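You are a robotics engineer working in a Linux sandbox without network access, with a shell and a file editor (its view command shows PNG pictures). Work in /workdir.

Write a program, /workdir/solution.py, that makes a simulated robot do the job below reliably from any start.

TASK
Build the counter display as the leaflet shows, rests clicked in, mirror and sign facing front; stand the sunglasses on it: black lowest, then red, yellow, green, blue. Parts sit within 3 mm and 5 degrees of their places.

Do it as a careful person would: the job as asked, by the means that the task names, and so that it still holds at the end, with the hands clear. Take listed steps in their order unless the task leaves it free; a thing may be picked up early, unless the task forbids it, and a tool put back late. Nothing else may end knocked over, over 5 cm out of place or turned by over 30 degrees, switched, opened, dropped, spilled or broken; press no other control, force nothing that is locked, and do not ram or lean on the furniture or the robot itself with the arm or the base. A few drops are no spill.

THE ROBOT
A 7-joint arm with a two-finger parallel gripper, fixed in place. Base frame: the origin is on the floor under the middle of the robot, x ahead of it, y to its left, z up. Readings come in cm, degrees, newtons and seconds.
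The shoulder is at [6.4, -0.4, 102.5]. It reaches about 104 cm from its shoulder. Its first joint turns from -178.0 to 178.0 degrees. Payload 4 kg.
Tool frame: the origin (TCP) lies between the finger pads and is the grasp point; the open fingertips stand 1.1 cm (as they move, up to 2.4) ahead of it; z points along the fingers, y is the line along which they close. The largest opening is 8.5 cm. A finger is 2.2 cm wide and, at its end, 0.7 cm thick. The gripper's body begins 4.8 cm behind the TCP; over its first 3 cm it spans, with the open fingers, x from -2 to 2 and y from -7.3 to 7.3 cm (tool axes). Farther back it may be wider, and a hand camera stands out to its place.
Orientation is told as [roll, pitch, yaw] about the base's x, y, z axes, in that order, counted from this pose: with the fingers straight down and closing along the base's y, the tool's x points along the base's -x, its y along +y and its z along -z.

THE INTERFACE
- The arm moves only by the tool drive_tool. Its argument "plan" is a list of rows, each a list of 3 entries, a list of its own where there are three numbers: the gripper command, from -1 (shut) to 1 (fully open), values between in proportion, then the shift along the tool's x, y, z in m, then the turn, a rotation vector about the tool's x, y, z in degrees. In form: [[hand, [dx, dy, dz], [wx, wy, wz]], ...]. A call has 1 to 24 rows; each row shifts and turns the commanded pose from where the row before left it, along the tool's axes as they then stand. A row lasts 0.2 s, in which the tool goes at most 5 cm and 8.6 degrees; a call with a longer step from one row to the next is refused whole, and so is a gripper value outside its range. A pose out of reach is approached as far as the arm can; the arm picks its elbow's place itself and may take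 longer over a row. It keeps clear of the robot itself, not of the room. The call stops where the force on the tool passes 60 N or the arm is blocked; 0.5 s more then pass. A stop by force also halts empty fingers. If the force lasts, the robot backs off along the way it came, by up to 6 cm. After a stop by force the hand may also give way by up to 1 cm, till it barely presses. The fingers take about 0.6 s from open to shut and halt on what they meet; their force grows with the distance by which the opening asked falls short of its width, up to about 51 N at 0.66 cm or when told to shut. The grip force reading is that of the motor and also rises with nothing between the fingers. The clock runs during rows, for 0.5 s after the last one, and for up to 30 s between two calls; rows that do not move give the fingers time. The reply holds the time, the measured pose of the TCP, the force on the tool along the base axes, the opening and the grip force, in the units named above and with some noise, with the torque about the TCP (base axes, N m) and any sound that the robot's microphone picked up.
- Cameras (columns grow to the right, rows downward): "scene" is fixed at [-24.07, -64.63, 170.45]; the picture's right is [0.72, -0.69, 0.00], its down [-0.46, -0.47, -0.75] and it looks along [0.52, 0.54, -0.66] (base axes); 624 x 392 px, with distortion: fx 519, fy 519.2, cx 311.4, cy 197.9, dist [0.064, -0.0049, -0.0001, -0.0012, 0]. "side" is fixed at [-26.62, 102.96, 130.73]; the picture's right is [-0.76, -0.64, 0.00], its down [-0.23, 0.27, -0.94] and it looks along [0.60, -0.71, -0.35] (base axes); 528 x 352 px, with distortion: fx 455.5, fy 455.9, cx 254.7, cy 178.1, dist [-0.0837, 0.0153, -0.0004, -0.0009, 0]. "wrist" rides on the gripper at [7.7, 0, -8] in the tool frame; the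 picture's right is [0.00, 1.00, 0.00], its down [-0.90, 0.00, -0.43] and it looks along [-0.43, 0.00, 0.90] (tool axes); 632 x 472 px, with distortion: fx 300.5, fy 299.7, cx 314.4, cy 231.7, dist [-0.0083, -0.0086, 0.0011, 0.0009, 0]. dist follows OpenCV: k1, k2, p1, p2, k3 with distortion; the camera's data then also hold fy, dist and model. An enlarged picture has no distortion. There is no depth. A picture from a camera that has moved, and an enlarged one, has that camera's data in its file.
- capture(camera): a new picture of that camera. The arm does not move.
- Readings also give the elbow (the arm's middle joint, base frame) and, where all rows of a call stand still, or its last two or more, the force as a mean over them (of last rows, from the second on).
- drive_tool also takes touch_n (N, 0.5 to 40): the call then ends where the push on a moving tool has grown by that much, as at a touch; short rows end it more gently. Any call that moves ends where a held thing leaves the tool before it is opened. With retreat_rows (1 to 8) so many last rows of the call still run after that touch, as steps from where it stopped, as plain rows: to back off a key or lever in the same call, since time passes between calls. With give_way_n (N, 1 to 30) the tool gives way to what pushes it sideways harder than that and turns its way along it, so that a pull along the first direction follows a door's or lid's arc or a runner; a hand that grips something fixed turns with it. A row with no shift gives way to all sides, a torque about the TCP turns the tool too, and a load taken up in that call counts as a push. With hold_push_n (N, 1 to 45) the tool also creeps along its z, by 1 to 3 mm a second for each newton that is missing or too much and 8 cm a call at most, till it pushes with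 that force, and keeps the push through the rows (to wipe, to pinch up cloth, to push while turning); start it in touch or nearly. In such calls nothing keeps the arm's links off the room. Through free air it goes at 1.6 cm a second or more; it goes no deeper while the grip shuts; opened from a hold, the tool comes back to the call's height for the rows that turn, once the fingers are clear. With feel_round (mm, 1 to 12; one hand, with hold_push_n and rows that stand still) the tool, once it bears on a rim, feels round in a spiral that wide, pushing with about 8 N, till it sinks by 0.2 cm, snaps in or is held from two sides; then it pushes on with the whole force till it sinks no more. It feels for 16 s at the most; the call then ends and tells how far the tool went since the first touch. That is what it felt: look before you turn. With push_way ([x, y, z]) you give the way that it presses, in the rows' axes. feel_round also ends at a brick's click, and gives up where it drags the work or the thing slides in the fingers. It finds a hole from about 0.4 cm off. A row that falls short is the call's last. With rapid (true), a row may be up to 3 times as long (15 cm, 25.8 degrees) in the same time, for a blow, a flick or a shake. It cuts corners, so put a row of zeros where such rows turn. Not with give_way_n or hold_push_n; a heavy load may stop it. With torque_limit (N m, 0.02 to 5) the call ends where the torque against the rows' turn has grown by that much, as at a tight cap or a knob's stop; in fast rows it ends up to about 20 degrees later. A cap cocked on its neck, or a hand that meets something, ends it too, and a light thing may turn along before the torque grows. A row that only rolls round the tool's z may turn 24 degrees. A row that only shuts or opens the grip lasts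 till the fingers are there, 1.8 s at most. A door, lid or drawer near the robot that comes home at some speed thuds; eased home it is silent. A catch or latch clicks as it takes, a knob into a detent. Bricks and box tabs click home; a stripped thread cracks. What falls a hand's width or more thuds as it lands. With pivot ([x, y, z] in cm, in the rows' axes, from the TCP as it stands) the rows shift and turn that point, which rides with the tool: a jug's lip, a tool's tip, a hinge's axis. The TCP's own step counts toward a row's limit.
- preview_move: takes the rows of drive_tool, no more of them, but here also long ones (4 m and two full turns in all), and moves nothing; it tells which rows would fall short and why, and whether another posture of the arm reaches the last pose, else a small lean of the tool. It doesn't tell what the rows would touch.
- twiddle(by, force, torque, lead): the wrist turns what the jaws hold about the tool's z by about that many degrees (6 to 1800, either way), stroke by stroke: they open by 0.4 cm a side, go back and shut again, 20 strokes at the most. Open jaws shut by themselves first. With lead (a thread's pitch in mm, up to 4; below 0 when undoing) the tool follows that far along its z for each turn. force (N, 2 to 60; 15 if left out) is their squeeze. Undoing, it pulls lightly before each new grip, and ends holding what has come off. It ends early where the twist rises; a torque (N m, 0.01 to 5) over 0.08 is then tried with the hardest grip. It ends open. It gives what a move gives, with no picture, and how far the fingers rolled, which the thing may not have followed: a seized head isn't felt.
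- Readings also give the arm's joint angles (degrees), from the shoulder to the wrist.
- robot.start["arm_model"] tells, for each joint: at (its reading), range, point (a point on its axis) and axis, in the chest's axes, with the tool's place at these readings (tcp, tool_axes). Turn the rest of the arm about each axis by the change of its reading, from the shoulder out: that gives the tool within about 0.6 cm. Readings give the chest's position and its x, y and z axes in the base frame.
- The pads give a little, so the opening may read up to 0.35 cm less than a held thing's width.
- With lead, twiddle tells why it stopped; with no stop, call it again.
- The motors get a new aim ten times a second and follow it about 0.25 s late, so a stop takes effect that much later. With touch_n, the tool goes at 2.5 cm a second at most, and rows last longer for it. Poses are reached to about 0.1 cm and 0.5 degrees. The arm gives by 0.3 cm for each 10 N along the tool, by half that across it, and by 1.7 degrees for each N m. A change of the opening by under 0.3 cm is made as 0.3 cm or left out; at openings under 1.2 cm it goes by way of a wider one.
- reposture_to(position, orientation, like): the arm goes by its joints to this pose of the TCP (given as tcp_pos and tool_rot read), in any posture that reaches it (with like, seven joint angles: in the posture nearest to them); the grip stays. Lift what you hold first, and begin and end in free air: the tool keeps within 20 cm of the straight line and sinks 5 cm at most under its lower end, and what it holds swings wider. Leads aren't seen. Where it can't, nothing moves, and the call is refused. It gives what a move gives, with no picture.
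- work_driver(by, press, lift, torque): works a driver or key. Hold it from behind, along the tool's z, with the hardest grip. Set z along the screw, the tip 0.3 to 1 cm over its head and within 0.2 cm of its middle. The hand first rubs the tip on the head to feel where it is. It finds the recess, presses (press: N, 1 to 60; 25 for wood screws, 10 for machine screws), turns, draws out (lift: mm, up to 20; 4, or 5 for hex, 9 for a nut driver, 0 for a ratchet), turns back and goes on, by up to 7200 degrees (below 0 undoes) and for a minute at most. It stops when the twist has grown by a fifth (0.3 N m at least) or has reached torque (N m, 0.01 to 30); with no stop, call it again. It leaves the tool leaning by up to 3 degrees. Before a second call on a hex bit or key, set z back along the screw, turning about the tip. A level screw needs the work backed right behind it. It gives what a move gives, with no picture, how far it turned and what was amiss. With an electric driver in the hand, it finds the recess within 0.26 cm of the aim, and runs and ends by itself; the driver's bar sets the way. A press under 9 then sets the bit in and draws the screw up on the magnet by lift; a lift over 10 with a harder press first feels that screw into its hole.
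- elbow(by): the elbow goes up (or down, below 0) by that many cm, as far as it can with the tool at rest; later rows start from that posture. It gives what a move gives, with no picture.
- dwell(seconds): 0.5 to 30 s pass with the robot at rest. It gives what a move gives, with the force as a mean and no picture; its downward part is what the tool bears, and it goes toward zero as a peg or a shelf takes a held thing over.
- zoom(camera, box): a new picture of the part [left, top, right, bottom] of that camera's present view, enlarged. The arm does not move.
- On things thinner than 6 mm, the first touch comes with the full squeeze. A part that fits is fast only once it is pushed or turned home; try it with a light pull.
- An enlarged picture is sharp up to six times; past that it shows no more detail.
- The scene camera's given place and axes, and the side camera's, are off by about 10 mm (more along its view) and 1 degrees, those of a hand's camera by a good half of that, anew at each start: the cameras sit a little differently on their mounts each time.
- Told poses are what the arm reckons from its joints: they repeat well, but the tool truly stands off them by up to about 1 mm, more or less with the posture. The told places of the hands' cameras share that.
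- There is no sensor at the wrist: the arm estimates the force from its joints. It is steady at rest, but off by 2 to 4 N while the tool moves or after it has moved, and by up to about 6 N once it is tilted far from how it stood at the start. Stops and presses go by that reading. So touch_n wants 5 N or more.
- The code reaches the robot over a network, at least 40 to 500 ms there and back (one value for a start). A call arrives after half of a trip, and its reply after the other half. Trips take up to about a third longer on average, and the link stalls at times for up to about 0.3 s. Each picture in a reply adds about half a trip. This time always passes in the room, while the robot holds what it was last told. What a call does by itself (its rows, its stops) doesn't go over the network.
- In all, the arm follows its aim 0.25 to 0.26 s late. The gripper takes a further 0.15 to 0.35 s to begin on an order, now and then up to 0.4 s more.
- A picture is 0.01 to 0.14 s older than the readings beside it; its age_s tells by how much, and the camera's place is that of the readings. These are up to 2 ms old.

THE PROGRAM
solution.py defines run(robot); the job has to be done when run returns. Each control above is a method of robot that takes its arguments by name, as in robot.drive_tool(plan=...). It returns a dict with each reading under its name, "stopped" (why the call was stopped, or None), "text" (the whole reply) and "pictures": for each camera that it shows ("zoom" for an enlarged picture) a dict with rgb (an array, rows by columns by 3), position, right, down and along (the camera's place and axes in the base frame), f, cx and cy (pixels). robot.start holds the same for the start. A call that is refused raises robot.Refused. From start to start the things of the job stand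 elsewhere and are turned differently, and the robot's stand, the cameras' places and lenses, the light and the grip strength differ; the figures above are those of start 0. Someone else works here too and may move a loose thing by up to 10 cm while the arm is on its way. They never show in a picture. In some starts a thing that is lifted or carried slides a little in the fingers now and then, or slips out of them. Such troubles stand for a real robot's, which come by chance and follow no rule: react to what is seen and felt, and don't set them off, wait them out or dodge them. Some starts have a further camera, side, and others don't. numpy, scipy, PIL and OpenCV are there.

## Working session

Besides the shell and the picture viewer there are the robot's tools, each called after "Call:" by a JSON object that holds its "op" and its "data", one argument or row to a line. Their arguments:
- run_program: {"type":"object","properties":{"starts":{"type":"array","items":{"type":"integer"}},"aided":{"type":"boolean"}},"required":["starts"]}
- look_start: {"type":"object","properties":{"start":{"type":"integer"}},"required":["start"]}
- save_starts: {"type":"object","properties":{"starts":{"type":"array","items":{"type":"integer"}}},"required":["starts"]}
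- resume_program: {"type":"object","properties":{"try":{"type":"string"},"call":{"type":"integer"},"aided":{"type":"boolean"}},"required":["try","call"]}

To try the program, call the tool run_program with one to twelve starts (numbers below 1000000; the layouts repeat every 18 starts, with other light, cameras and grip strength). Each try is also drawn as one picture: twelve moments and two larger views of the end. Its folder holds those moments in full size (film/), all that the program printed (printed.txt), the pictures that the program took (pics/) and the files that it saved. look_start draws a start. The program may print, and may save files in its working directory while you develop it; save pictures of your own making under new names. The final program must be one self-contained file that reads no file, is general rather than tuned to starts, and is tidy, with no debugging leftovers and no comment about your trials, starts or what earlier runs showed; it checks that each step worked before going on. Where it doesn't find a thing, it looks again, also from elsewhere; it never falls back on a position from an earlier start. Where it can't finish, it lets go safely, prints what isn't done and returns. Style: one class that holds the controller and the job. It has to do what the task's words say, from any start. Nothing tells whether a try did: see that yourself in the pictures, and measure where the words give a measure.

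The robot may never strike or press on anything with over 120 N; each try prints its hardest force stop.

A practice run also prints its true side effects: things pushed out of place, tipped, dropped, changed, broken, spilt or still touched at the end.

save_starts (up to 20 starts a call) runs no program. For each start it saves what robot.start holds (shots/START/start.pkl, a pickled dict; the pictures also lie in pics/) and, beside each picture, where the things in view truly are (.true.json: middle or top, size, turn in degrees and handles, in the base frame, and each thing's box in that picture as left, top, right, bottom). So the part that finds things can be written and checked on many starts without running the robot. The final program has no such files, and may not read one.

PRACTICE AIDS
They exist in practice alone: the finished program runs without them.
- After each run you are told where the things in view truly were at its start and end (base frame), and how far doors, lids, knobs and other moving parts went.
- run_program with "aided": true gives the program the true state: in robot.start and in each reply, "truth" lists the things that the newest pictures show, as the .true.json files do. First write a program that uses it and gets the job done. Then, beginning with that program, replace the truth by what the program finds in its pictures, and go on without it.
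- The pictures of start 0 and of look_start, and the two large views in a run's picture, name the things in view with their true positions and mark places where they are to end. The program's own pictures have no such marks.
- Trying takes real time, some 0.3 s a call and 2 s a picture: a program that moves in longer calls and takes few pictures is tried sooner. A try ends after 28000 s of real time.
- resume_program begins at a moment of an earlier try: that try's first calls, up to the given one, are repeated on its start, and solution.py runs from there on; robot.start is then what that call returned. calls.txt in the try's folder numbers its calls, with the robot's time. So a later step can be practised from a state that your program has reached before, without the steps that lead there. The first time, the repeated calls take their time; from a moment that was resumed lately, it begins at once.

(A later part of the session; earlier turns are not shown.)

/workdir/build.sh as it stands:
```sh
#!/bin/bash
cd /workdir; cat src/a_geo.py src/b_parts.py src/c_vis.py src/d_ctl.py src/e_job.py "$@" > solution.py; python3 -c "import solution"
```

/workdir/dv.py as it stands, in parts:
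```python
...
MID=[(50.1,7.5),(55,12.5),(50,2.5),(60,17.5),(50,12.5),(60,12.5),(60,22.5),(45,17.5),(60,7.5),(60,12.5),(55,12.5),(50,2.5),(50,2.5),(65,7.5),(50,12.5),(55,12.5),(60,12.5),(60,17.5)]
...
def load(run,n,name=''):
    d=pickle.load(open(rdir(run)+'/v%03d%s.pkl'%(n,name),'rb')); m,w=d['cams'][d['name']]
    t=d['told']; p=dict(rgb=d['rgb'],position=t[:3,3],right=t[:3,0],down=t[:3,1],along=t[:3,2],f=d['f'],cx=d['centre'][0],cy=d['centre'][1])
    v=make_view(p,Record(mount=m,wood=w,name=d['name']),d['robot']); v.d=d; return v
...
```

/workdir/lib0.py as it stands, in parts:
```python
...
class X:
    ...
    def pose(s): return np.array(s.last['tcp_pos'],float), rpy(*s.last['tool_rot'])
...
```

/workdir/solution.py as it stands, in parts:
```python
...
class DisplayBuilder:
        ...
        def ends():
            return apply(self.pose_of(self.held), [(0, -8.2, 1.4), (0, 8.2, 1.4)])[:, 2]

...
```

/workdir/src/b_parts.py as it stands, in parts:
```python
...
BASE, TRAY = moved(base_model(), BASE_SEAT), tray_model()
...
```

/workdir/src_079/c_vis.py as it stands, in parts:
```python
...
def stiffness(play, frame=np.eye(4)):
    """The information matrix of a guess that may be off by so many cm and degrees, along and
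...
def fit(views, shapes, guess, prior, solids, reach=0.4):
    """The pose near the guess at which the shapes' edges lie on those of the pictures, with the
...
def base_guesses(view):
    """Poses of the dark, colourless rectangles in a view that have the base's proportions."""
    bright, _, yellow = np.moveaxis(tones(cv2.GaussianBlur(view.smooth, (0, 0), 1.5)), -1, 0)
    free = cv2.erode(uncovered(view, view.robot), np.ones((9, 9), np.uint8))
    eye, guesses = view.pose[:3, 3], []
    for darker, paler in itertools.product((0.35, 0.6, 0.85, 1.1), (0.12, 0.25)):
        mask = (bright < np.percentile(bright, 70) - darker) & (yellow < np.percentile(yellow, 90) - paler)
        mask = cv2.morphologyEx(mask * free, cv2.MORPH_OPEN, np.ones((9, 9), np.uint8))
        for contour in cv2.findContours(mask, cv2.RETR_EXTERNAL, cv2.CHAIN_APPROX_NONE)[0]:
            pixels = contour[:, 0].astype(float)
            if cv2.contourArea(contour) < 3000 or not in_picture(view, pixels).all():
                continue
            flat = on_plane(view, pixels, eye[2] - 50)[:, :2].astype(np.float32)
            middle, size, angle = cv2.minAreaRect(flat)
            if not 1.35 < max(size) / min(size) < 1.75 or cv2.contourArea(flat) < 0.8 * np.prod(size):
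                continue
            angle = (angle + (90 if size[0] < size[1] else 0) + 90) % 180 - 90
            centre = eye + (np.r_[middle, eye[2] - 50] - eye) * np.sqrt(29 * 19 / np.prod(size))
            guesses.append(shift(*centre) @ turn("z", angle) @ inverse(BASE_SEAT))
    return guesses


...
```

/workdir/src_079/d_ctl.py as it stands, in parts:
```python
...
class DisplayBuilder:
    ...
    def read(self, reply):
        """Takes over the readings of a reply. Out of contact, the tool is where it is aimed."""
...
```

View /workdir/v/a.png

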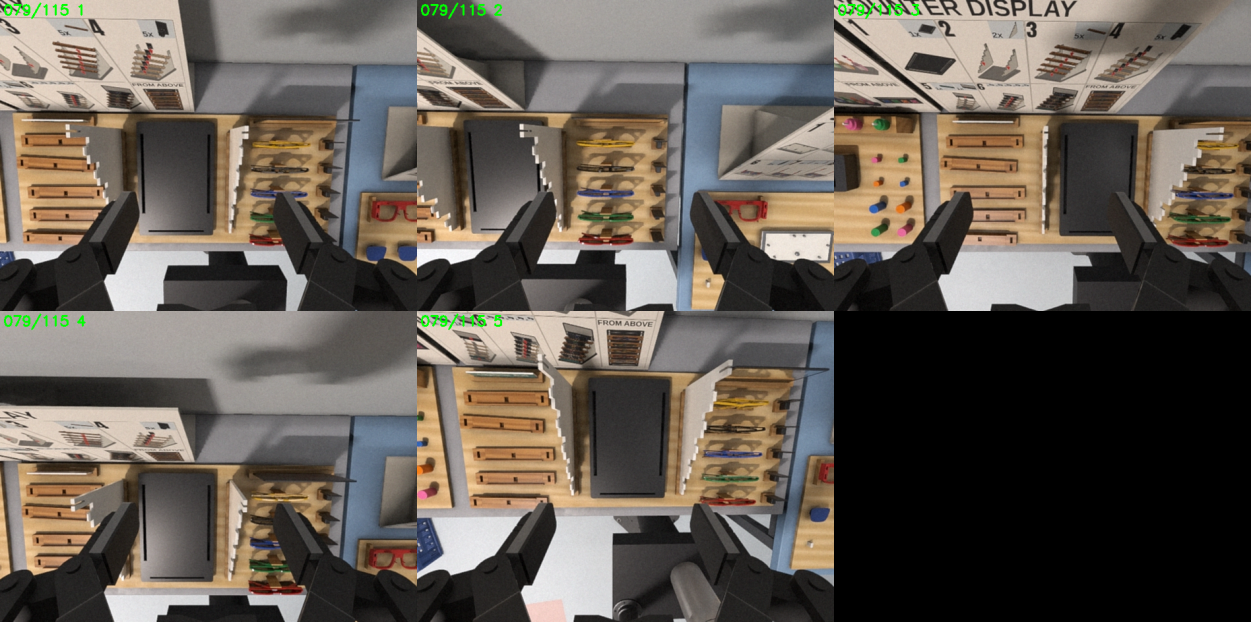

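```bash
cd /workdir && sed -i 's/itertools.product((0.35, 0.6, 0.85, 1.1), (0.12, 0.25))/itertools.product((-0.5, 0, 0.35, 0.6, 0.85, 1.1), (0.12, 0.25))/; s/"""Poses of the dark, colourless rectangles in a view that have the base.s proportions."""/"""Poses of the colourless rectangles in a view, dark or shiny, that have the base'"'"'s proportions."""/' src/c_vis.py && grep -n "def base_guesses" -A5 src/c_vis.py && cat > t86.py <<'E'
exec(open('dv.py').read())
for run,n in [('079/115',n) for n in range(1,6)]+[('079/%d'%k,1) for k in range(116,127)]+[('071/101',1)]:
    v=load(run,n); G=base_guesses(v)
    print(run,n,MID[int(run[4:])%18],sorted({(tuple(f.pose[:3,3].round().tolist()),round(float(f.support),1)) for f in (fit([v],[BASE],g,stiffness([3,3,3,.3,.3,5]),np.zeros((0,4,4)),1.5) for g in G)}),len(G))
E
python3 t86.py
```

```text
246:def base_guesses(view):
247-    """Poses of the colourless rectangles in a view, dark or shiny, that have the base's proportions."""
248-    bright, _, yellow = np.moveaxis(tones(cv2.GaussianBlur(view.smooth, (0, 0), 1.5)), -1, 0)
249-    free = cv2.erode(uncovered(view, view.robot), np.ones((9, 9), np.uint8))
250-    eye, guesses = view.pose[:3, 3], []
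251-    for darker, paler in itertools.product((-0.5, 0, 0.35, 0.6, 0.85, 1.1), (0.12, 0.25)):
079/115 1 (45, 17.5) [((46.0, 17.0, 76.0), 0.8), ((46.0, 18.0, 75.0), 0.7)] 4
079/115 2 (45, 17.5) [] 0
079/115 3 (45, 17.5) [] 0
079/115 4 (45, 17.5) [((45.0, 18.0, 75.0), 0.8)] 4
079/115 5 (45, 17.5) [((46.0, 18.0, 75.0), 0.8)] 8
079/116 1 (60, 7.5) [((61.0, 8.0, 75.0), 0.8)] 8
079/117 1 (60, 12.5) [((60.0, 12.0, 74.0), 0.8)] 8
079/118 1 (55, 12.5) [((55.0, 12.0, 75.0), 0.7), ((55.0, 12.0, 75.0), 0.8), ((55.0, 12.0, 76.0), 0.7)] 8
079/119 1 (50, 2.5) [((51.0, 3.0, 75.0), 0.8)] 8
079/120 1 (50, 2.5) [((49.0, 3.0, 74.0), 0.8)] 8
079/121 1 (65, 7.5) [((66.0, 8.0, 75.0), 0.8)] 8
079/122 1 (50, 12.5) [((50.0, 13.0, 76.0), 0.9)] 8
079/123 1 (55, 12.5) [((55.0, 13.0, 74.0), 0.9)] 8
079/124 1 (60, 12.5) [((61.0, 13.0, 75.0), 0.8)] 8
079/125 1 (60, 17.5) [((60.0, 18.0, 74.0), 0.8)] 8
079/126 1 (50.1, 7.5) [((50.0, 8.0, 73.0), 0.8)] 8
071/101 1 (50, 2.5) [((50.0, 3.0, 75.0), 0.8)] 8
```

```bash
cd /workdir && ./build.sh && rm -f log.txt moves.txt && awk 'length>120' solution.py | wc -l && cp -r src src_081 && cp solution.py solution_081.py; diff solution.py solution_080.py; python3 -m pyflakes solution.py 2>&1 | head
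```

```text
0
219,224c219,221
< def uprights(x0, x1, y0, y1, z0, z1):
<     return np.array([((x, y, z0), (x, y, z1)) for x in (x0, x1) for y in (y0, y1)], float)
< 
< 
< def box_edges(*box):
<     return np.concatenate([rectangle(*box[:4], z) for z in box[4:]] + [uprights(*box)])
---
> def box_edges(x0, x1, y0, y1, z0, z1):
>     uprights = [((x, y, z0), (x, y, z1)) for x in (x0, x1) for y in (y0, y1)]
>     return np.concatenate([rectangle(x0, x1, y0, y1, z0), rectangle(x0, x1, y0, y1, z1), uprights])
274,276c271
<     top = chain([(x, y, 0.9) for y, x in mirrored([(7, -1.24), (7, -1.5), (9.5, -1.5), (9.5, 1.5)])])
<     rims = [rectangle(*board[:4], 0), uprights(*board), top, uprights(*lip), rectangle(*lip[:4], 1.5)]
<     return model("teak", [board, lip], rims + holes)
---
>     return model("teak", [board, lip], [box_edges(*board), rectangle(*lip[:4], 1.5)] + holes)
775c770
<     """Poses of the colourless rectangles in a view, dark or shiny, that have the base's proportions."""
---
>     """Poses of the dark, colourless rectangles in a view that have the base's proportions."""
779c774
<     for darker, paler in itertools.product((-0.5, 0, 0.35, 0.6, 0.85, 1.1), (0.12, 0.25)):
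---
>     for darker, paler in itertools.product((0.35, 0.6, 0.85, 1.1), (0.12, 0.25)):
1830,1832c1825,1826
<         seen = self.recognise([self.look_at(part, expected)], part, [expected], 0.7)
<         if not seen or not alike(expected, part.pose, 0.6, 5):
<             self.doubt = None if seen else part.pose[:3, 3]
---
>         if not self.recognise([self.look_at(part, expected)], part, [expected], 0.7):
>             self.doubt = part.pose[:3, 3]
1833a1828,1829
>             return False
>         if not alike(expected, part.pose, 0.6, 5):
python3.13: No module named pyflakes
```

Call:
{"op": "run_program", "data": {
  "starts": [127,130,131,132,133,134,135,136,137,138,139,140]
}}

```text
start 127: the program ran to its end; ended at 801 s after 582 calls; force stops 0; side effects: none; picture: runs/082_start127/film.png
truly, at the start (base frame, cm): stepped side middle [55.1, 26.2, 84.3], turned -90.0 degrees; stepped side middle [55.1, -1.2, 84.3], turned -90.0 degrees; display shelf middle [39.8, 40.5, 75.6], turned -90.0 degrees; black display sunglasses middle [58.1, -12.7, 77.3], turned -90.0 degrees; display shelf middle [45.8, 40.5, 75.6], turned -90.0 degrees; red display sunglasses middle [40.1, -12.7, 77.3], turned -90.0 degrees; display shelf middle [51.8, 40.5, 75.6], turned -90.0 degrees; yellow display sunglasses middle [64.1, -12.7, 77.3], turned -90.0 degrees; display shelf middle [57.8, 40.5, 75.6], turned -90.0 degrees; green display sunglasses middle [46.1, -12.7, 77.3], turned -90.0 degrees; display shelf middle [65.1, 43.6, 75.6], turned 93.0 degrees; blue display sunglasses middle [52.1, -12.7, 77.3], turned -90.0 degrees; display mirror middle [69.8, -16.0, 80.5], turned -90.0 degrees; name sign middle [69.8, 40.5, 76.7], turned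 -90.0 degrees; nose rest middle [40.3, -25.5, 77.6], turned -90.0 degrees; nose rest middle [46.3, -25.5, 77.6], turned -90.0 degrees
truly, at the end (base frame, cm): stepped side middle [56.2, 20.8, 84.7], turned -90.0 degrees; stepped side middle [56.2, 4.4, 84.7], turned -90.0 degrees; display shelf middle [50.4, 12.5, 81.6], turned -90.0 degrees; black display sunglasses middle [45.2, 12.5, 81.4], turned -90.0 degrees; display shelf middle [45.6, 12.6, 78.8], turned -90.0 degrees; red display sunglasses middle [50.0, 12.5, 84.2], turned -89.0 degrees; display shelf middle [55.2, 12.5, 84.4], turned -90.0 degrees; yellow display sunglasses middle [54.8, 12.5, 87.0], turned -89.0 degrees; display shelf middle [60.0, 12.5, 87.2], turned -90.0 degrees; green display sunglasses middle [59.6, 12.6, 89.8], turned -89.0 degrees; display shelf middle [64.8, 12.6, 90.0], turned -90.0 degrees; blue display sunglasses middle [64.3, 12.6, 92.6], turned -89.0 degrees; display mirror middle [68.2, 12.6, 95.8], turned -90.0 degrees; name sign middle [42.1, 12.5, 77.1], turned -90.0 degrees; nose rest middle [45.5, 12.6, 80.8], turned -90.0 degrees; nose rest middle [50.3, 12.5, 83.6], turned -90.0 degrees

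start 130: the program ran to its end; ended at 959 s after 635 calls; force stops 0; side effects: none; picture: runs/082_start130/film.png
truly, at the start (base frame, cm): stepped side middle [50.1, 26.2, 84.3], turned -90.0 degrees; stepped side middle [50.1, -1.2, 84.3], turned -90.0 degrees; display shelf middle [34.8, 40.5, 75.6], turned -90.0 degrees; black display sunglasses middle [53.1, -12.7, 77.3], turned -90.0 degrees; display shelf middle [40.8, 40.5, 75.6], turned -90.0 degrees; red display sunglasses middle [35.1, -12.7, 77.3], turned -90.0 degrees; display shelf middle [46.8, 40.5, 75.6], turned -90.0 degrees; yellow display sunglasses middle [59.1, -12.7, 77.3], turned -90.0 degrees; display shelf middle [52.8, 40.5, 75.6], turned -90.0 degrees; green display sunglasses middle [41.1, -12.7, 77.3], turned -90.0 degrees; display shelf middle [58.8, 40.5, 75.6], turned -90.0 degrees; blue display sunglasses middle [47.1, -12.7, 77.3], turned -90.0 degrees; display mirror middle [64.8, -16.0, 80.5], turned -90.0 degrees; name sign middle [64.8, 40.5, 76.7], turned -90.0 degrees; nose rest middle [35.3, -25.5, 77.6], turned -90.0 degrees; nose rest middle [41.3, -25.5, 77.6], turned -90.0 degrees
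truly, at the end (base frame, cm): stepped side middle [51.2, 20.8, 84.7], turned -90.0 degrees; stepped side middle [51.2, 4.3, 84.7], turned -90.0 degrees; display shelf middle [45.4, 12.6, 81.6], turned -90.0 degrees; black display sunglasses middle [40.2, 12.5, 81.4], turned -90.0 degrees; display shelf middle [40.6, 12.5, 78.8], turned -90.0 degrees; red display sunglasses middle [45.0, 12.6, 84.2], turned -89.0 degrees; display shelf middle [50.2, 12.5, 84.4], turned -90.0 degrees; yellow display sunglasses middle [49.8, 12.6, 87.0], turned -90.0 degrees; display shelf middle [59.8, 12.6, 90.0], turned -90.0 degrees; green display sunglasses middle [54.5, 12.4, 89.8], turned -91.0 degrees; display shelf middle [55.0, 12.5, 87.2], turned -90.0 degrees; blue display sunglasses middle [59.3, 12.5, 92.6], turned -89.0 degrees; display mirror middle [63.2, 12.6, 95.8], turned -90.0 degrees; name sign middle [37.1, 12.6, 77.1], turned -90.0 degrees; nose rest middle [40.5, 12.5, 80.8], turned -90.0 degrees; nose rest middle [45.3, 12.6, 83.6], turned -90.0 degrees

start 131: the program ran to its end; ended at 813 s after 583 calls; force stops 0; side effects: none; picture: runs/082_start131/film.png
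truly, at the start (base frame, cm): stepped side middle [60.1, 26.2, 84.3], turned -90.0 degrees; stepped side middle [60.1, -1.2, 84.3], turned -90.0 degrees; display shelf middle [44.8, 40.5, 75.6], turned -90.0 degrees; black display sunglasses middle [63.1, -12.7, 77.3], turned -90.0 degrees; display shelf middle [50.8, 40.5, 75.6], turned -90.0 degrees; red display sunglasses middle [45.1, -12.7, 77.3], turned -90.0 degrees; display shelf middle [56.8, 40.5, 75.6], turned -90.0 degrees; yellow display sunglasses middle [69.1, -12.7, 77.3], turned -90.0 degrees; display shelf middle [62.8, 40.5, 75.6], turned -90.0 degrees; green display sunglasses middle [51.1, -12.7, 77.3], turned -90.0 degrees; display shelf middle [68.8, 40.5, 75.6], turned -90.0 degrees; blue display sunglasses middle [57.1, -12.7, 77.3], turned -90.0 degrees; display mirror middle [74.8, -16.0, 80.5], turned -90.0 degrees; name sign middle [74.8, 40.5, 76.7], turned -90.0 degrees; nose rest middle [45.3, -25.5, 77.6], turned -90.0 degrees; nose rest middle [51.3, -25.5, 77.6], turned -90.0 degrees
truly, at the end (base frame, cm): stepped side middle [61.2, 20.8, 84.7], turned -90.0 degrees; stepped side middle [61.2, 4.4, 84.7], turned -90.0 degrees; display shelf middle [65.0, 12.6, 87.2], turned -90.0 degrees; black display sunglasses middle [50.2, 12.7, 81.4], turned -90.0 degrees; display shelf middle [50.6, 12.7, 78.8], turned -90.0 degrees; red display sunglasses middle [55.0, 12.7, 84.2], turned -90.0 degrees; display shelf middle [55.4, 12.6, 81.6], turned -90.0 degrees; yellow display sunglasses middle [59.7, 12.7, 87.0], turned -90.0 degrees; display shelf middle [60.2, 12.6, 84.4], turned -90.0 degrees; green display sunglasses middle [64.6, 12.6, 89.8], turned -90.0 degrees; display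 shelf middle [69.8, 12.6, 90.0], turned -90.0 degrees; blue display sunglasses middle [69.4, 12.6, 92.6], turned -90.0 degrees; display mirror middle [73.2, 12.6, 95.8], turned -90.0 degrees; name sign middle [47.1, 12.7, 77.1], turned -90.0 degrees; nose rest middle [50.5, 12.7, 80.8], turned -90.0 degrees; nose rest middle [55.3, 12.6, 83.6], turned -90.0 degrees

start 132: the program ran to its end; ended at 734 s after 543 calls; force stops 0; side effects: none; picture: runs/082_start132/film.png
truly, at the start (base frame, cm): stepped side middle [60.1, 36.2, 84.3], turned -90.0 degrees; stepped side middle [60.1, 8.8, 84.3], turned -90.0 degrees; display shelf middle [44.8, 50.5, 75.6], turned -90.0 degrees; black display sunglasses middle [63.1, -2.7, 77.3], turned -90.0 degrees; display shelf middle [50.8, 50.5, 75.6], turned -90.0 degrees; red display sunglasses middle [45.1, -2.7, 77.3], turned -90.0 degrees; display shelf middle [56.8, 50.5, 75.6], turned -90.0 degrees; yellow display sunglasses middle [69.1, -2.7, 77.3], turned -90.0 degrees; display shelf middle [62.8, 50.5, 75.6], turned -90.0 degrees; green display sunglasses middle [51.1, -2.7, 77.3], turned -90.0 degrees; display shelf middle [68.8, 50.5, 75.6], turned -90.0 degrees; blue display sunglasses middle [57.1, -2.7, 77.3], turned -90.0 degrees; display mirror middle [74.8, -6.0, 80.5], turned -90.0 degrees; name sign middle [74.8, 50.5, 76.7], turned -90.0 degrees; nose rest middle [45.3, -15.5, 77.6], turned -90.0 degrees; nose rest middle [51.3, -15.5, 77.6], turned -90.0 degrees
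truly, at the end (base frame, cm): stepped side middle [61.3, 30.7, 84.7], turned -90.0 degrees; stepped side middle [61.3, 14.3, 84.7], turned -90.0 degrees; display shelf middle [55.5, 22.6, 81.6], turned -90.0 degrees; black display sunglasses middle [50.3, 22.5, 81.4], turned -90.0 degrees; display shelf middle [50.7, 22.6, 78.8], turned -90.0 degrees; red display sunglasses middle [55.1, 22.6, 84.2], turned -90.0 degrees; display shelf middle [60.3, 22.6, 84.4], turned -90.0 degrees; yellow display sunglasses middle [59.9, 22.4, 87.0], turned -90.0 degrees; display shelf middle [65.1, 22.6, 87.2], turned -90.0 degrees; green display sunglasses middle [64.8, 22.5, 89.8], turned -90.0 degrees; display shelf middle [69.9, 22.5, 90.0], turned -90.0 degrees; blue display sunglasses middle [69.5, 22.6, 92.6], turned -89.0 degrees; display mirror middle [73.3, 22.5, 95.8], turned -90.0 degrees; name sign middle [47.2, 22.6, 77.1], turned -90.0 degrees; nose rest middle [50.6, 22.6, 80.8], turned -90.0 degrees; nose rest middle [55.4, 22.6, 83.6], turned -90.0 degrees

start 133: the program ran to its end; ended at 966 s after 566 calls; force stops 0; side effects: none; picture: runs/082_start133/film.png
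truly, at the start (base frame, cm): stepped side middle [45.1, 31.2, 84.3], turned -90.0 degrees; stepped side middle [45.1, 3.8, 84.3], turned -90.0 degrees; display shelf middle [29.5, 47.7, 75.6], turned 89.0 degrees; black display sunglasses middle [48.1, -7.7, 77.3], turned -90.0 degrees; display shelf middle [35.8, 45.5, 75.6], turned -90.0 degrees; red display sunglasses middle [30.1, -7.7, 77.3], turned -90.0 degrees; display shelf middle [41.8, 45.5, 75.6], turned -90.0 degrees; yellow display sunglasses middle [54.1, -7.7, 77.3], turned -90.0 degrees; display shelf middle [49.0, 47.6, 75.6], turned -93.0 degrees; green display sunglasses middle [36.1, -7.7, 77.3], turned -90.0 degrees; display shelf middle [54.9, 46.0, 75.6], turned -89.0 degrees; blue display sunglasses middle [42.1, -7.7, 77.3], turned -90.0 degrees; display mirror middle [59.8, -11.0, 80.5], turned -90.0 degrees; name sign middle [59.8, 45.5, 76.7], turned -90.0 degrees; nose rest middle [30.3, -20.5, 77.6], turned -90.0 degrees; nose rest middle [36.3, -20.5, 77.6], turned -90.0 degrees
truly, at the end (base frame, cm): stepped side middle [46.2, 25.8, 84.7], turned -90.0 degrees; stepped side middle [46.1, 9.4, 84.7], turned -90.0 degrees; display shelf middle [45.2, 17.6, 84.4], turned -90.0 degrees; black display sunglasses middle [35.2, 17.7, 81.4], turned -90.0 degrees; display shelf middle [35.6, 17.6, 78.8], turned -90.0 degrees; red display sunglasses middle [39.9, 17.6, 84.2], turned -89.0 degrees; display shelf middle [40.3, 17.6, 81.6], turned -90.0 degrees; yellow display sunglasses middle [44.7, 17.5, 87.0], turned -90.0 degrees; display shelf middle [49.9, 17.6, 87.2], turned -90.0 degrees; green display sunglasses middle [49.5, 17.5, 89.8], turned -90.0 degrees; display shelf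 middle [54.8, 17.6, 90.0], turned -90.0 degrees; blue display sunglasses middle [54.3, 17.5, 92.6], turned -89.0 degrees; display mirror middle [58.1, 17.6, 95.8], turned -90.0 degrees; name sign middle [32.1, 17.6, 77.1], turned -90.0 degrees; nose rest middle [35.5, 17.6, 80.8], turned -90.0 degrees; nose rest middle [40.2, 17.6, 83.6], turned -90.0 degrees

start 134: the program ran to its end; ended at 773 s after 560 calls; force stops 0; side effects: none; picture: runs/082_start134/film.png
truly, at the start (base frame, cm): stepped side middle [60.1, 21.2, 84.3], turned -90.0 degrees; stepped side middle [60.1, -6.2, 84.3], turned -90.0 degrees; display shelf middle [41.9, 34.1, 75.3], turned -89.0 degrees; black display sunglasses middle [63.1, -17.7, 77.3], turned -90.0 degrees; display shelf middle [49.6, 32.8, 75.6], turned 79.0 degrees; red display sunglasses middle [45.1, -17.7, 77.3], turned -90.0 degrees; display shelf middle [56.8, 35.5, 75.6], turned -90.0 degrees; yellow display sunglasses middle [69.1, -17.7, 77.3], turned -90.0 degrees; display shelf middle [62.8, 35.5, 75.6], turned -90.0 degrees; green display sunglasses middle [51.1, -17.7, 77.3], turned -90.0 degrees; display shelf middle [68.8, 35.5, 75.6], turned -90.0 degrees; blue display sunglasses middle [57.1, -17.7, 77.3], turned -90.0 degrees; display mirror middle [74.8, -21.0, 80.5], turned -90.0 degrees; name sign middle [74.8, 35.5, 76.7], turned -90.0 degrees; nose rest middle [45.3, -30.5, 77.6], turned -90.0 degrees; nose rest middle [51.3, -30.5, 77.6], turned -90.0 degrees
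truly, at the end (base frame, cm): stepped side middle [61.1, 15.7, 84.7], turned -90.0 degrees; stepped side middle [61.1, -0.7, 84.7], turned -90.0 degrees; display shelf middle [69.8, 7.5, 90.0], turned -90.0 degrees; black display sunglasses middle [50.1, 7.4, 81.4], turned -90.0 degrees; display shelf middle [50.6, 7.5, 78.8], turned -90.0 degrees; red display sunglasses middle [55.0, 7.5, 84.2], turned -90.0 degrees; display shelf middle [55.4, 7.5, 81.6], turned -90.0 degrees; yellow display sunglasses middle [59.8, 7.5, 87.0], turned -90.0 degrees; display shelf middle [60.2, 7.5, 84.4], turned -90.0 degrees; green display sunglasses middle [64.6, 7.5, 89.8], turned -90.0 degrees; display shelf middle [65.0, 7.5, 87.2], turned -90.0 degrees; blue display sunglasses middle [69.3, 7.5, 92.6], turned -89.0 degrees; display mirror middle [73.1, 7.5, 95.8], turned -90.0 degrees; name sign middle [47.1, 7.5, 77.1], turned -90.0 degrees; nose rest middle [50.5, 7.5, 80.8], turned -90.0 degrees; nose rest middle [55.3, 7.5, 83.6], turned -90.0 degrees

start 135: the program ran to its end; ended at 939 s after 576 calls; force stops 0; side effects: none; picture: runs/082_start135/film.png
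truly, at the start (base frame, cm): stepped side middle [60.1, 26.2, 84.3], turned -90.0 degrees; stepped side middle [60.1, -1.2, 84.3], turned -90.0 degrees; display shelf middle [44.8, 40.5, 75.6], turned -90.0 degrees; black display sunglasses middle [63.1, -12.7, 77.3], turned -90.0 degrees; display shelf middle [50.8, 40.5, 75.6], turned -90.0 degrees; red display sunglasses middle [45.1, -12.7, 77.3], turned -90.0 degrees; display shelf middle [56.0, 38.1, 75.6], turned -87.0 degrees; yellow display sunglasses middle [69.1, -12.7, 77.3], turned -90.0 degrees; display shelf middle [62.8, 40.5, 75.6], turned -90.0 degrees; green display sunglasses middle [51.1, -12.7, 77.3], turned -90.0 degrees; display shelf middle [68.8, 40.5, 75.6], turned -90.0 degrees; blue display sunglasses middle [57.1, -12.7, 77.3], turned -90.0 degrees; display mirror middle [74.8, -16.0, 80.5], turned -90.0 degrees; name sign middle [74.8, 40.5, 76.7], turned -90.0 degrees; nose rest middle [45.3, -25.5, 77.6], turned -90.0 degrees; nose rest middle [51.3, -25.5, 77.6], turned -90.0 degrees
truly, at the end (base frame, cm): stepped side middle [61.3, 20.9, 84.7], turned -90.0 degrees; stepped side middle [61.3, 4.5, 84.7], turned -90.0 degrees; display shelf middle [50.7, 12.7, 78.8], turned -90.0 degrees; black display sunglasses middle [50.3, 12.6, 81.4], turned -90.0 degrees; display shelf middle [69.9, 12.6, 90.0], turned -90.0 degrees; red display sunglasses middle [55.0, 12.7, 84.2], turned -90.0 degrees; display shelf middle [65.1, 12.7, 87.2], turned -90.0 degrees; yellow display sunglasses middle [59.9, 12.6, 87.0], turned -90.0 degrees; display shelf middle [55.5, 12.7, 81.6], turned -90.0 degrees; green display sunglasses middle [64.7, 12.6, 89.8], turned -90.0 degrees; display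 shelf middle [60.3, 12.6, 84.4], turned -90.0 degrees; blue display sunglasses middle [69.5, 12.5, 92.6], turned -89.0 degrees; display mirror middle [73.3, 12.6, 95.8], turned -90.0 degrees; name sign middle [47.2, 12.7, 77.1], turned -90.0 degrees; nose rest middle [50.6, 12.7, 80.8], turned -90.0 degrees; nose rest middle [55.4, 12.7, 83.6], turned -90.0 degrees

start 136: the program ran to its end; ended at 849 s after 548 calls; force stops 0; side effects: none; picture: runs/082_start136/film.png
truly, at the start (base frame, cm): stepped side middle [55.1, 26.2, 84.3], turned -90.0 degrees; stepped side middle [55.1, -1.2, 84.3], turned -90.0 degrees; display shelf middle [38.7, 34.7, 75.6], turned 86.0 degrees; black display sunglasses middle [58.1, -12.7, 77.3], turned -90.0 degrees; display shelf middle [45.8, 40.5, 75.6], turned -90.0 degrees; red display sunglasses middle [40.1, -12.7, 77.3], turned -90.0 degrees; display shelf middle [51.8, 40.5, 75.6], turned -90.0 degrees; yellow display sunglasses middle [64.1, -12.7, 77.3], turned -90.0 degrees; display shelf middle [57.8, 40.5, 75.6], turned -90.0 degrees; green display sunglasses middle [46.1, -12.7, 77.3], turned -90.0 degrees; display shelf middle [63.8, 40.5, 75.6], turned -90.0 degrees; blue display sunglasses middle [52.1, -12.7, 77.3], turned -90.0 degrees; display mirror middle [69.8, -16.0, 80.5], turned -90.0 degrees; name sign middle [69.8, 40.5, 76.7], turned -90.0 degrees; nose rest middle [40.3, -25.5, 77.6], turned -90.0 degrees; nose rest middle [46.3, -25.5, 77.6], turned -90.0 degrees
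truly, at the end (base frame, cm): stepped side middle [56.2, 20.8, 84.7], turned -90.0 degrees; stepped side middle [56.2, 4.4, 84.7], turned -90.0 degrees; display shelf middle [50.4, 12.6, 81.6], turned -90.0 degrees; black display sunglasses middle [45.2, 12.5, 81.4], turned -90.0 degrees; display shelf middle [45.6, 12.6, 78.8], turned -90.0 degrees; red display sunglasses middle [50.0, 12.5, 84.2], turned -89.0 degrees; display shelf middle [55.2, 12.6, 84.4], turned -90.0 degrees; yellow display sunglasses middle [54.8, 12.5, 87.0], turned -90.0 degrees; display shelf middle [60.0, 12.6, 87.2], turned -90.0 degrees; green display sunglasses middle [59.6, 12.5, 89.8], turned -89.0 degrees; display shelf middle [64.8, 12.6, 90.0], turned -90.0 degrees; blue display sunglasses middle [64.4, 12.6, 92.6], turned -89.0 degrees; display mirror middle [68.2, 12.6, 95.8], turned -90.0 degrees; name sign middle [42.1, 12.5, 77.1], turned -90.0 degrees; nose rest middle [45.5, 12.6, 80.8], turned -90.0 degrees; nose rest middle [50.3, 12.6, 83.6], turned -90.0 degrees

start 137: the program ran to its end; ended at 878 s after 563 calls; force stops 0; side effects: none; picture: runs/082_start137/film.png
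truly, at the start (base frame, cm): stepped side middle [50.1, 16.2, 84.3], turned -90.0 degrees; stepped side middle [50.1, -11.2, 84.3], turned -90.0 degrees; display shelf middle [34.8, 30.5, 75.6], turned -90.0 degrees; black display sunglasses middle [53.1, -22.7, 77.3], turned -90.0 degrees; display shelf middle [40.8, 30.5, 75.6], turned -90.0 degrees; red display sunglasses middle [35.1, -22.7, 77.3], turned -90.0 degrees; display shelf middle [46.8, 30.5, 75.6], turned -90.0 degrees; yellow display sunglasses middle [59.1, -22.7, 77.3], turned -90.0 degrees; display shelf middle [52.8, 30.5, 75.6], turned -90.0 degrees; green display sunglasses middle [41.1, -22.7, 77.3], turned -90.0 degrees; display shelf middle [58.2, 36.5, 75.6], turned 91.0 degrees; blue display sunglasses middle [47.1, -22.7, 77.3], turned -90.0 degrees; display mirror middle [64.8, -26.0, 80.5], turned -90.0 degrees; name sign middle [64.8, 30.5, 76.7], turned -90.0 degrees; nose rest middle [37.5, -37.4, 75.9], turned -71.0 degrees; nose rest middle [41.3, -35.5, 77.6], turned -90.0 degrees
truly, at the end (base frame, cm): stepped side middle [51.1, 10.6, 84.7], turned -90.0 degrees; stepped side middle [51.1, -5.8, 84.7], turned -90.0 degrees; display shelf middle [45.4, 2.5, 81.6], turned -90.0 degrees; black display sunglasses middle [40.1, 2.3, 81.4], turned -90.0 degrees; display shelf middle [40.6, 2.4, 78.8], turned -90.0 degrees; red display sunglasses middle [44.9, 2.4, 84.2], turned -89.0 degrees; display shelf middle [50.2, 2.4, 84.4], turned -90.0 degrees; yellow display sunglasses middle [49.7, 2.5, 87.0], turned -90.0 degrees; display shelf middle [54.9, 2.5, 87.2], turned -90.0 degrees; green display sunglasses middle [54.5, 2.4, 89.8], turned -89.0 degrees; display shelf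 middle [59.7, 2.5, 90.0], turned -90.0 degrees; blue display sunglasses middle [59.3, 2.4, 92.6], turned -89.0 degrees; display mirror middle [63.2, 2.5, 95.8], turned -90.0 degrees; name sign middle [37.1, 2.5, 77.1], turned -90.0 degrees; nose rest middle [59.6, 2.5, 92.0], turned -90.0 degrees; nose rest middle [54.8, 2.5, 89.2], turned -90.0 degrees

start 138: the program ran to its end; ended at 817 s after 526 calls; force stops 0; side effects: none; picture: runs/082_start138/film.png
truly, at the start (base frame, cm): stepped side middle [50.1, 16.2, 84.3], turned -90.0 degrees; stepped side middle [50.1, -11.2, 84.3], turned -90.0 degrees; display shelf middle [34.8, 30.5, 75.6], turned -90.0 degrees; black display sunglasses middle [53.1, -22.7, 77.3], turned -90.0 degrees; display shelf middle [40.8, 30.5, 75.6], turned -90.0 degrees; red display sunglasses middle [35.1, -22.7, 77.3], turned -90.0 degrees; display shelf middle [46.8, 30.5, 75.6], turned -90.0 degrees; yellow display sunglasses middle [59.1, -22.7, 77.3], turned -90.0 degrees; display shelf middle [52.8, 30.5, 75.6], turned -90.0 degrees; green display sunglasses middle [41.1, -22.7, 77.3], turned -90.0 degrees; display shelf middle [58.8, 30.5, 75.6], turned -90.0 degrees; blue display sunglasses middle [47.1, -22.7, 77.3], turned -90.0 degrees; display mirror middle [64.8, -26.0, 80.5], turned -90.0 degrees; name sign middle [64.8, 30.5, 76.7], turned -90.0 degrees; nose rest middle [35.3, -35.5, 77.6], turned -90.0 degrees; nose rest middle [41.3, -35.5, 77.6], turned -90.0 degrees
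truly, at the end (base frame, cm): stepped side middle [51.2, 10.7, 84.7], turned -90.0 degrees; stepped side middle [51.2, -5.7, 84.7], turned -90.0 degrees; display shelf middle [45.4, 2.5, 81.6], turned -90.0 degrees; black display sunglasses middle [40.2, 2.5, 81.4], turned -90.0 degrees; display shelf middle [40.6, 2.5, 78.8], turned -90.0 degrees; red display sunglasses middle [45.0, 2.4, 84.2], turned -90.0 degrees; display shelf middle [50.2, 2.5, 84.4], turned -90.0 degrees; yellow display sunglasses middle [49.8, 2.5, 87.0], turned -90.0 degrees; display shelf middle [59.7, 2.5, 90.0], turned -90.0 degrees; green display sunglasses middle [54.5, 2.5, 89.8], turned -90.0 degrees; display shelf middle [55.0, 2.5, 87.2], turned -90.0 degrees; blue display sunglasses middle [59.3, 2.6, 92.6], turned -89.0 degrees; display mirror middle [63.2, 2.5, 95.8], turned -90.0 degrees; name sign middle [37.1, 2.5, 77.1], turned -90.0 degrees; nose rest middle [40.5, 2.5, 80.8], turned -90.0 degrees; nose rest middle [45.3, 2.5, 83.6], turned -90.0 degrees

start 139: the program ran to its end; ended at 972 s after 581 calls; force stops 0; side effects: none; picture: runs/082_start139/film.png
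truly, at the start (base frame, cm): stepped side middle [65.1, 21.2, 84.3], turned -90.0 degrees; stepped side middle [65.1, -6.2, 84.3], turned -90.0 degrees; display shelf middle [49.8, 35.5, 75.6], turned -90.0 degrees; black display sunglasses middle [68.1, -17.7, 77.3], turned -90.0 degrees; display shelf middle [55.8, 35.5, 75.6], turned -90.0 degrees; red display sunglasses middle [50.1, -17.7, 77.3], turned -90.0 degrees; display shelf middle [60.9, 32.3, 75.6], turned -87.0 degrees; yellow display sunglasses middle [74.1, -17.7, 77.3], turned -90.0 degrees; display shelf middle [67.8, 35.5, 75.6], turned -90.0 degrees; green display sunglasses middle [56.1, -17.7, 77.3], turned -90.0 degrees; display shelf middle [73.8, 35.5, 75.6], turned -90.0 degrees; blue display sunglasses middle [62.1, -17.7, 77.3], turned -90.0 degrees; display mirror middle [79.8, -21.0, 80.5], turned -90.0 degrees; name sign middle [79.8, 35.5, 76.7], turned -90.0 degrees; nose rest middle [50.3, -30.5, 77.6], turned -90.0 degrees; nose rest middle [56.3, -30.5, 77.6], turned -90.0 degrees
truly, at the end (base frame, cm): stepped side middle [66.3, 15.8, 84.7], turned -90.0 degrees; stepped side middle [66.3, -0.6, 84.7], turned -90.0 degrees; display shelf middle [55.7, 7.5, 78.8], turned -90.0 degrees; black display sunglasses middle [55.3, 7.6, 81.4], turned -91.0 degrees; display shelf middle [70.1, 7.6, 87.2], turned -90.0 degrees; red display sunglasses middle [60.1, 7.6, 84.2], turned -90.0 degrees; display shelf middle [65.3, 7.6, 84.4], turned -90.0 degrees; yellow display sunglasses middle [64.9, 7.5, 87.0], turned -89.0 degrees; display shelf middle [60.5, 7.6, 81.6], turned -90.0 degrees; green display sunglasses middle [69.7, 7.5, 89.8], turned -89.0 degrees; display shelf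 middle [74.9, 7.6, 90.0], turned -90.0 degrees; blue display sunglasses middle [74.4, 7.4, 92.6], turned -90.0 degrees; display mirror middle [78.2, 7.5, 95.8], turned -90.0 degrees; name sign middle [52.2, 7.6, 77.1], turned -90.0 degrees; nose rest middle [55.6, 7.5, 80.8], turned -90.0 degrees; nose rest middle [60.4, 7.6, 83.6], turned -90.0 degrees

start 140: the program ran to its end; ended at 885 s after 562 calls; force stops 0; side effects: none; picture: runs/082_start140/film.png
truly, at the start (base frame, cm): stepped side middle [50.1, 26.2, 84.3], turned -90.0 degrees; stepped side middle [50.1, -1.2, 84.3], turned -90.0 degrees; display shelf middle [34.8, 40.5, 75.6], turned -90.0 degrees; black display sunglasses middle [53.1, -12.7, 77.3], turned -90.0 degrees; display shelf middle [40.8, 40.5, 75.6], turned -90.0 degrees; red display sunglasses middle [35.1, -12.7, 77.3], turned -90.0 degrees; display shelf middle [46.8, 40.5, 75.6], turned -90.0 degrees; yellow display sunglasses middle [59.1, -12.7, 77.3], turned -90.0 degrees; display shelf middle [52.8, 40.5, 75.6], turned -90.0 degrees; green display sunglasses middle [41.1, -12.7, 77.3], turned -90.0 degrees; display shelf middle [58.8, 40.5, 75.6], turned -90.0 degrees; blue display sunglasses middle [47.1, -12.7, 77.3], turned -90.0 degrees; display mirror middle [64.8, -16.0, 80.5], turned -90.0 degrees; name sign middle [64.8, 40.5, 76.7], turned -90.0 degrees; nose rest middle [37.1, -23.5, 75.9], turned 20.0 degrees; nose rest middle [41.3, -25.5, 77.6], turned -90.0 degrees
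truly, at the end (base frame, cm): stepped side middle [51.2, 20.8, 84.7], turned -90.0 degrees; stepped side middle [51.2, 4.4, 84.7], turned -90.0 degrees; display shelf middle [59.8, 12.6, 90.0], turned -90.0 degrees; black display sunglasses middle [40.2, 12.5, 81.4], turned -90.0 degrees; display shelf middle [50.2, 12.6, 84.4], turned -90.0 degrees; red display sunglasses middle [45.0, 12.5, 84.2], turned -90.0 degrees; display shelf middle [40.6, 12.7, 78.8], turned -90.0 degrees; yellow display sunglasses middle [49.8, 12.6, 87.0], turned -90.0 degrees; display shelf middle [55.0, 12.6, 87.2], turned -90.0 degrees; green display sunglasses middle [54.6, 12.6, 89.8], turned -89.0 degrees; display shelf middle [45.4, 12.6, 81.6], turned -90.0 degrees; blue display sunglasses middle [59.4, 12.6, 92.6], turned -89.0 degrees; display mirror middle [63.2, 12.6, 95.8], turned -90.0 degrees; name sign middle [37.1, 12.6, 77.1], turned -90.0 degrees; nose rest middle [59.7, 12.6, 92.0], turned -90.0 degrees; nose rest middle [40.5, 12.7, 80.8], turned -90.0 degrees
```

```bash
cd /workdir; wc -c runs/082_*/printed.txt; cmp solution.py solution_081.py && echo unchanged; ls runs/082_start130/film; python3 -c "
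from PIL import Image, ImageDraw
import glob
D=sorted(glob.glob('runs/082_start*'))
im=Image.new('RGB',(4*480,3*360))
for i,d in enumerate(D):
    f=sorted(glob.glob(d+'/pics/*_zoom.png'))[-2]
    t=Image.open(f).convert('RGB').resize((480,360)); ImageDraw.Draw(t).text((4,4),d[-3:]+' '+f[-12:],fill=(0,255,0)); im.paste(t,(480*(i%4),360*(i//4)))
im.save('v/ends.png')"; grep -n "#" solution.py | grep -v "\-\-\-\-"; grep -n "^import\|^from\|^class\|print(" solution.py
```

```text
0 runs/082_start127/printed.txt
0 runs/082_start130/printed.txt
0 runs/082_start131/printed.txt
0 runs/082_start132/printed.txt
0 runs/082_start133/printed.txt
0 runs/082_start134/printed.txt
0 runs/082_start135/printed.txt
0 runs/082_start136/printed.txt
0 runs/082_start137/printed.txt
0 runs/082_start138/printed.txt
0 runs/082_start139/printed.txt
0 runs/082_start140/printed.txt
0 total
unchanged
00_0s.png
01_30s.png
02_104s.png
03_132s.png
04_170s.png
05_238s.png
06_297s.png
07_415s.png
08_513s.png
09_639s.png
10_875s.png
11_959s.png
199:# Ranges of brightness, redness and yellowness (see tones), counted from those of the tray.
336:# The table, the leaflet that leans behind the tray, and the neighbouring work, in the tray's frame.
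523:# Places at the tray's front from which a lying part's end reaches past the table's edge.
526:# The places to fill, in the leaflet's order.
6:import contextlib
7:import itertools
8:from types import SimpleNamespace as Record
10:import cv2
11:import numpy as np
12:from scipy.linalg import eigvalsh
13:from scipy.spatial import ConvexHull
14:from scipy.spatial.transform import Rotation
954:class DisplayBuilder:
2225:            print(f"Not in place: {name} {number + 1}")
2228:                print(f"Not clicked in: rest {number + 1}")
2236:        print("The robot refused a move:", refusal)grep: warning: stray \ before -
grep: warning: stray \ before -
grep: warning: stray \ before -
```

View /workdir/v/ends.png

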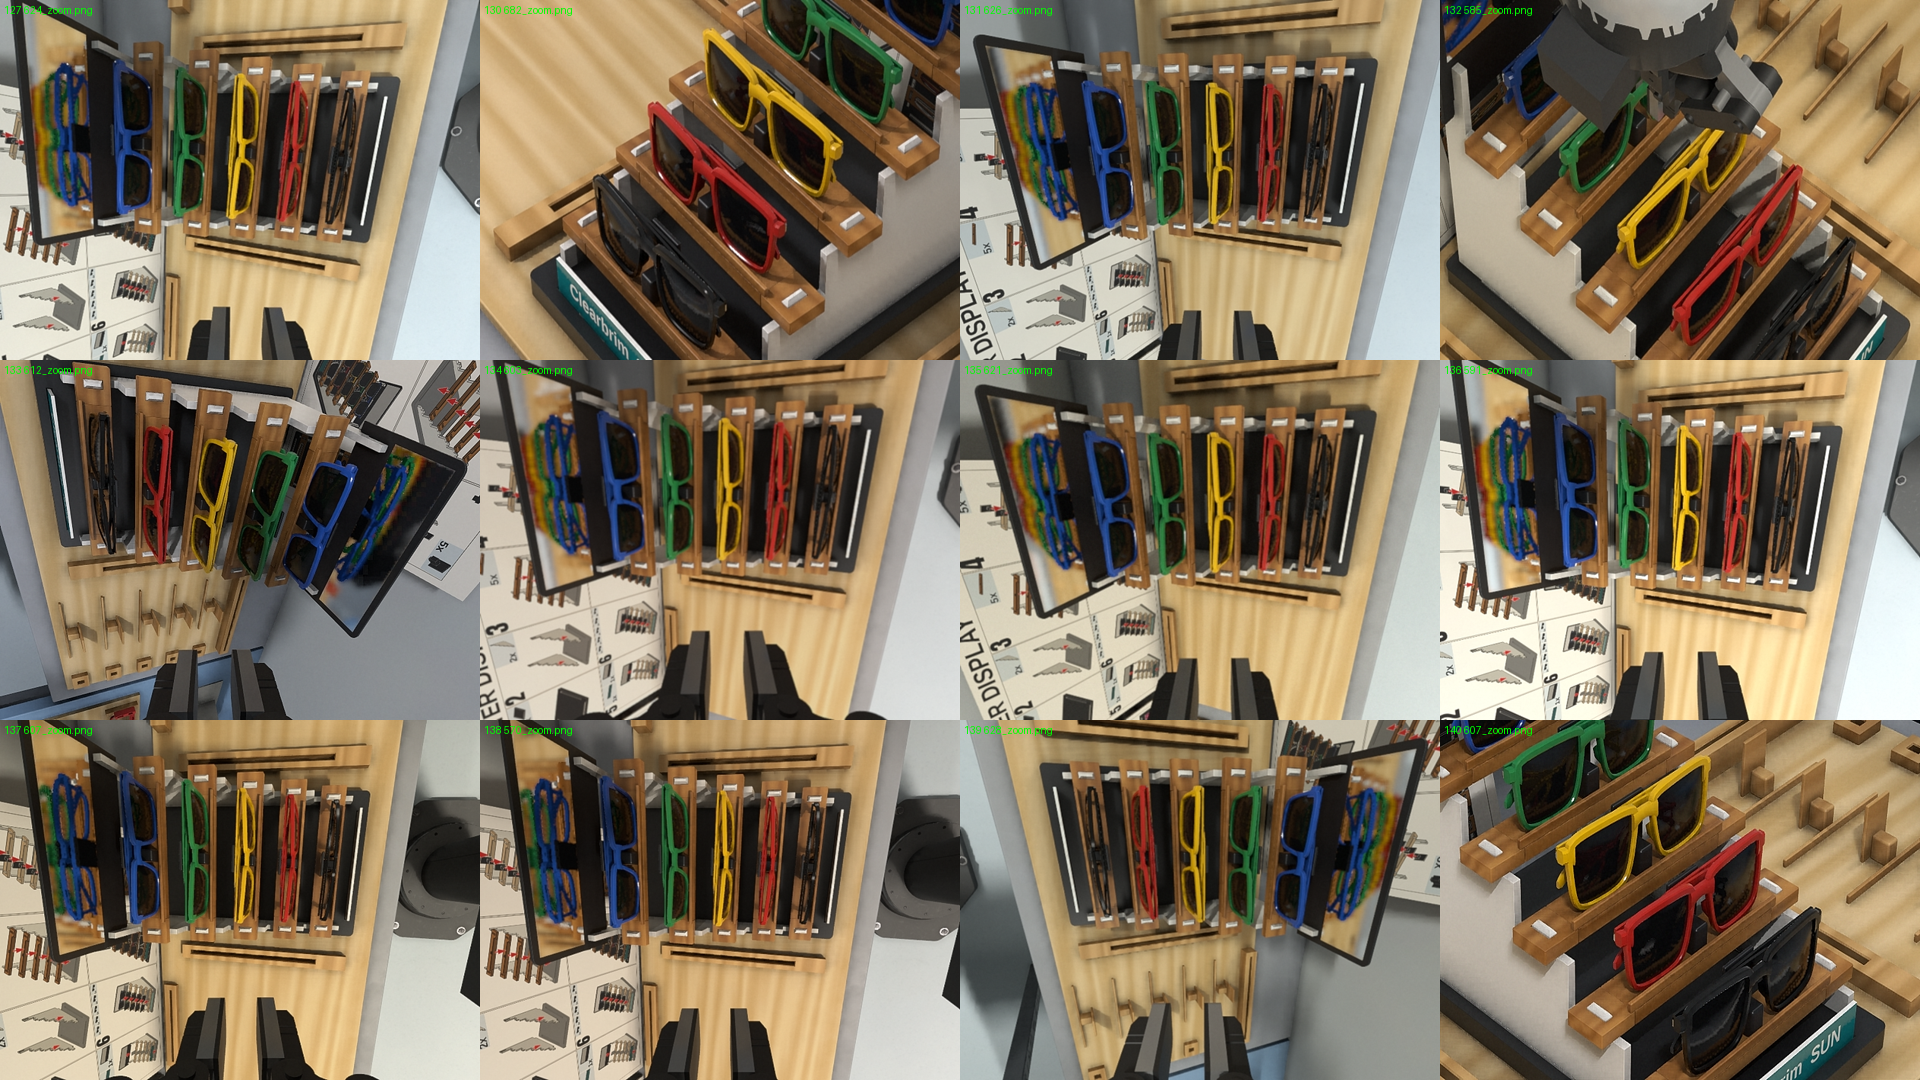

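View /workdir/runs/082_start130/film.png

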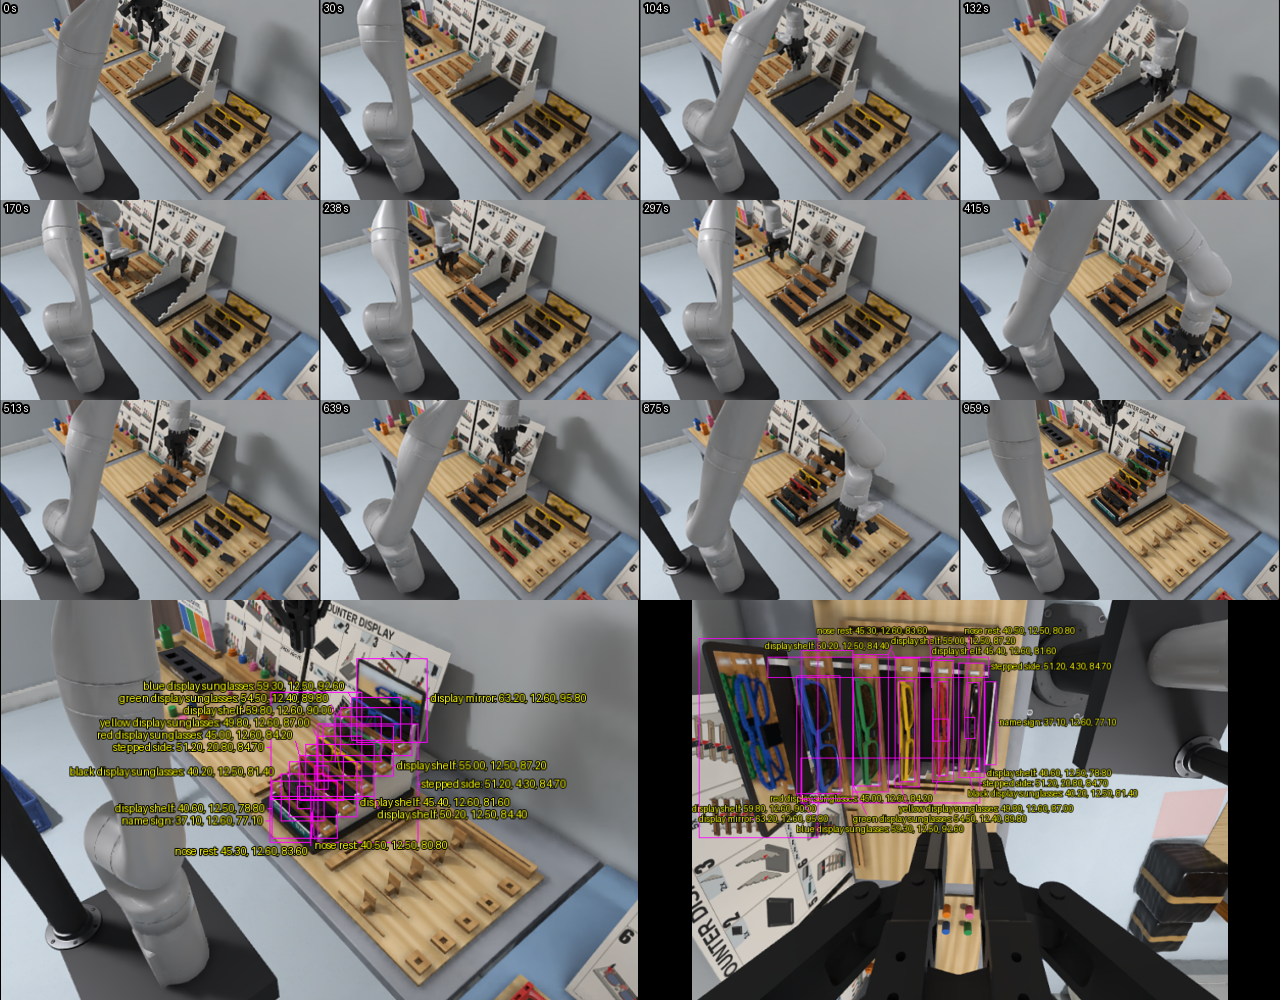

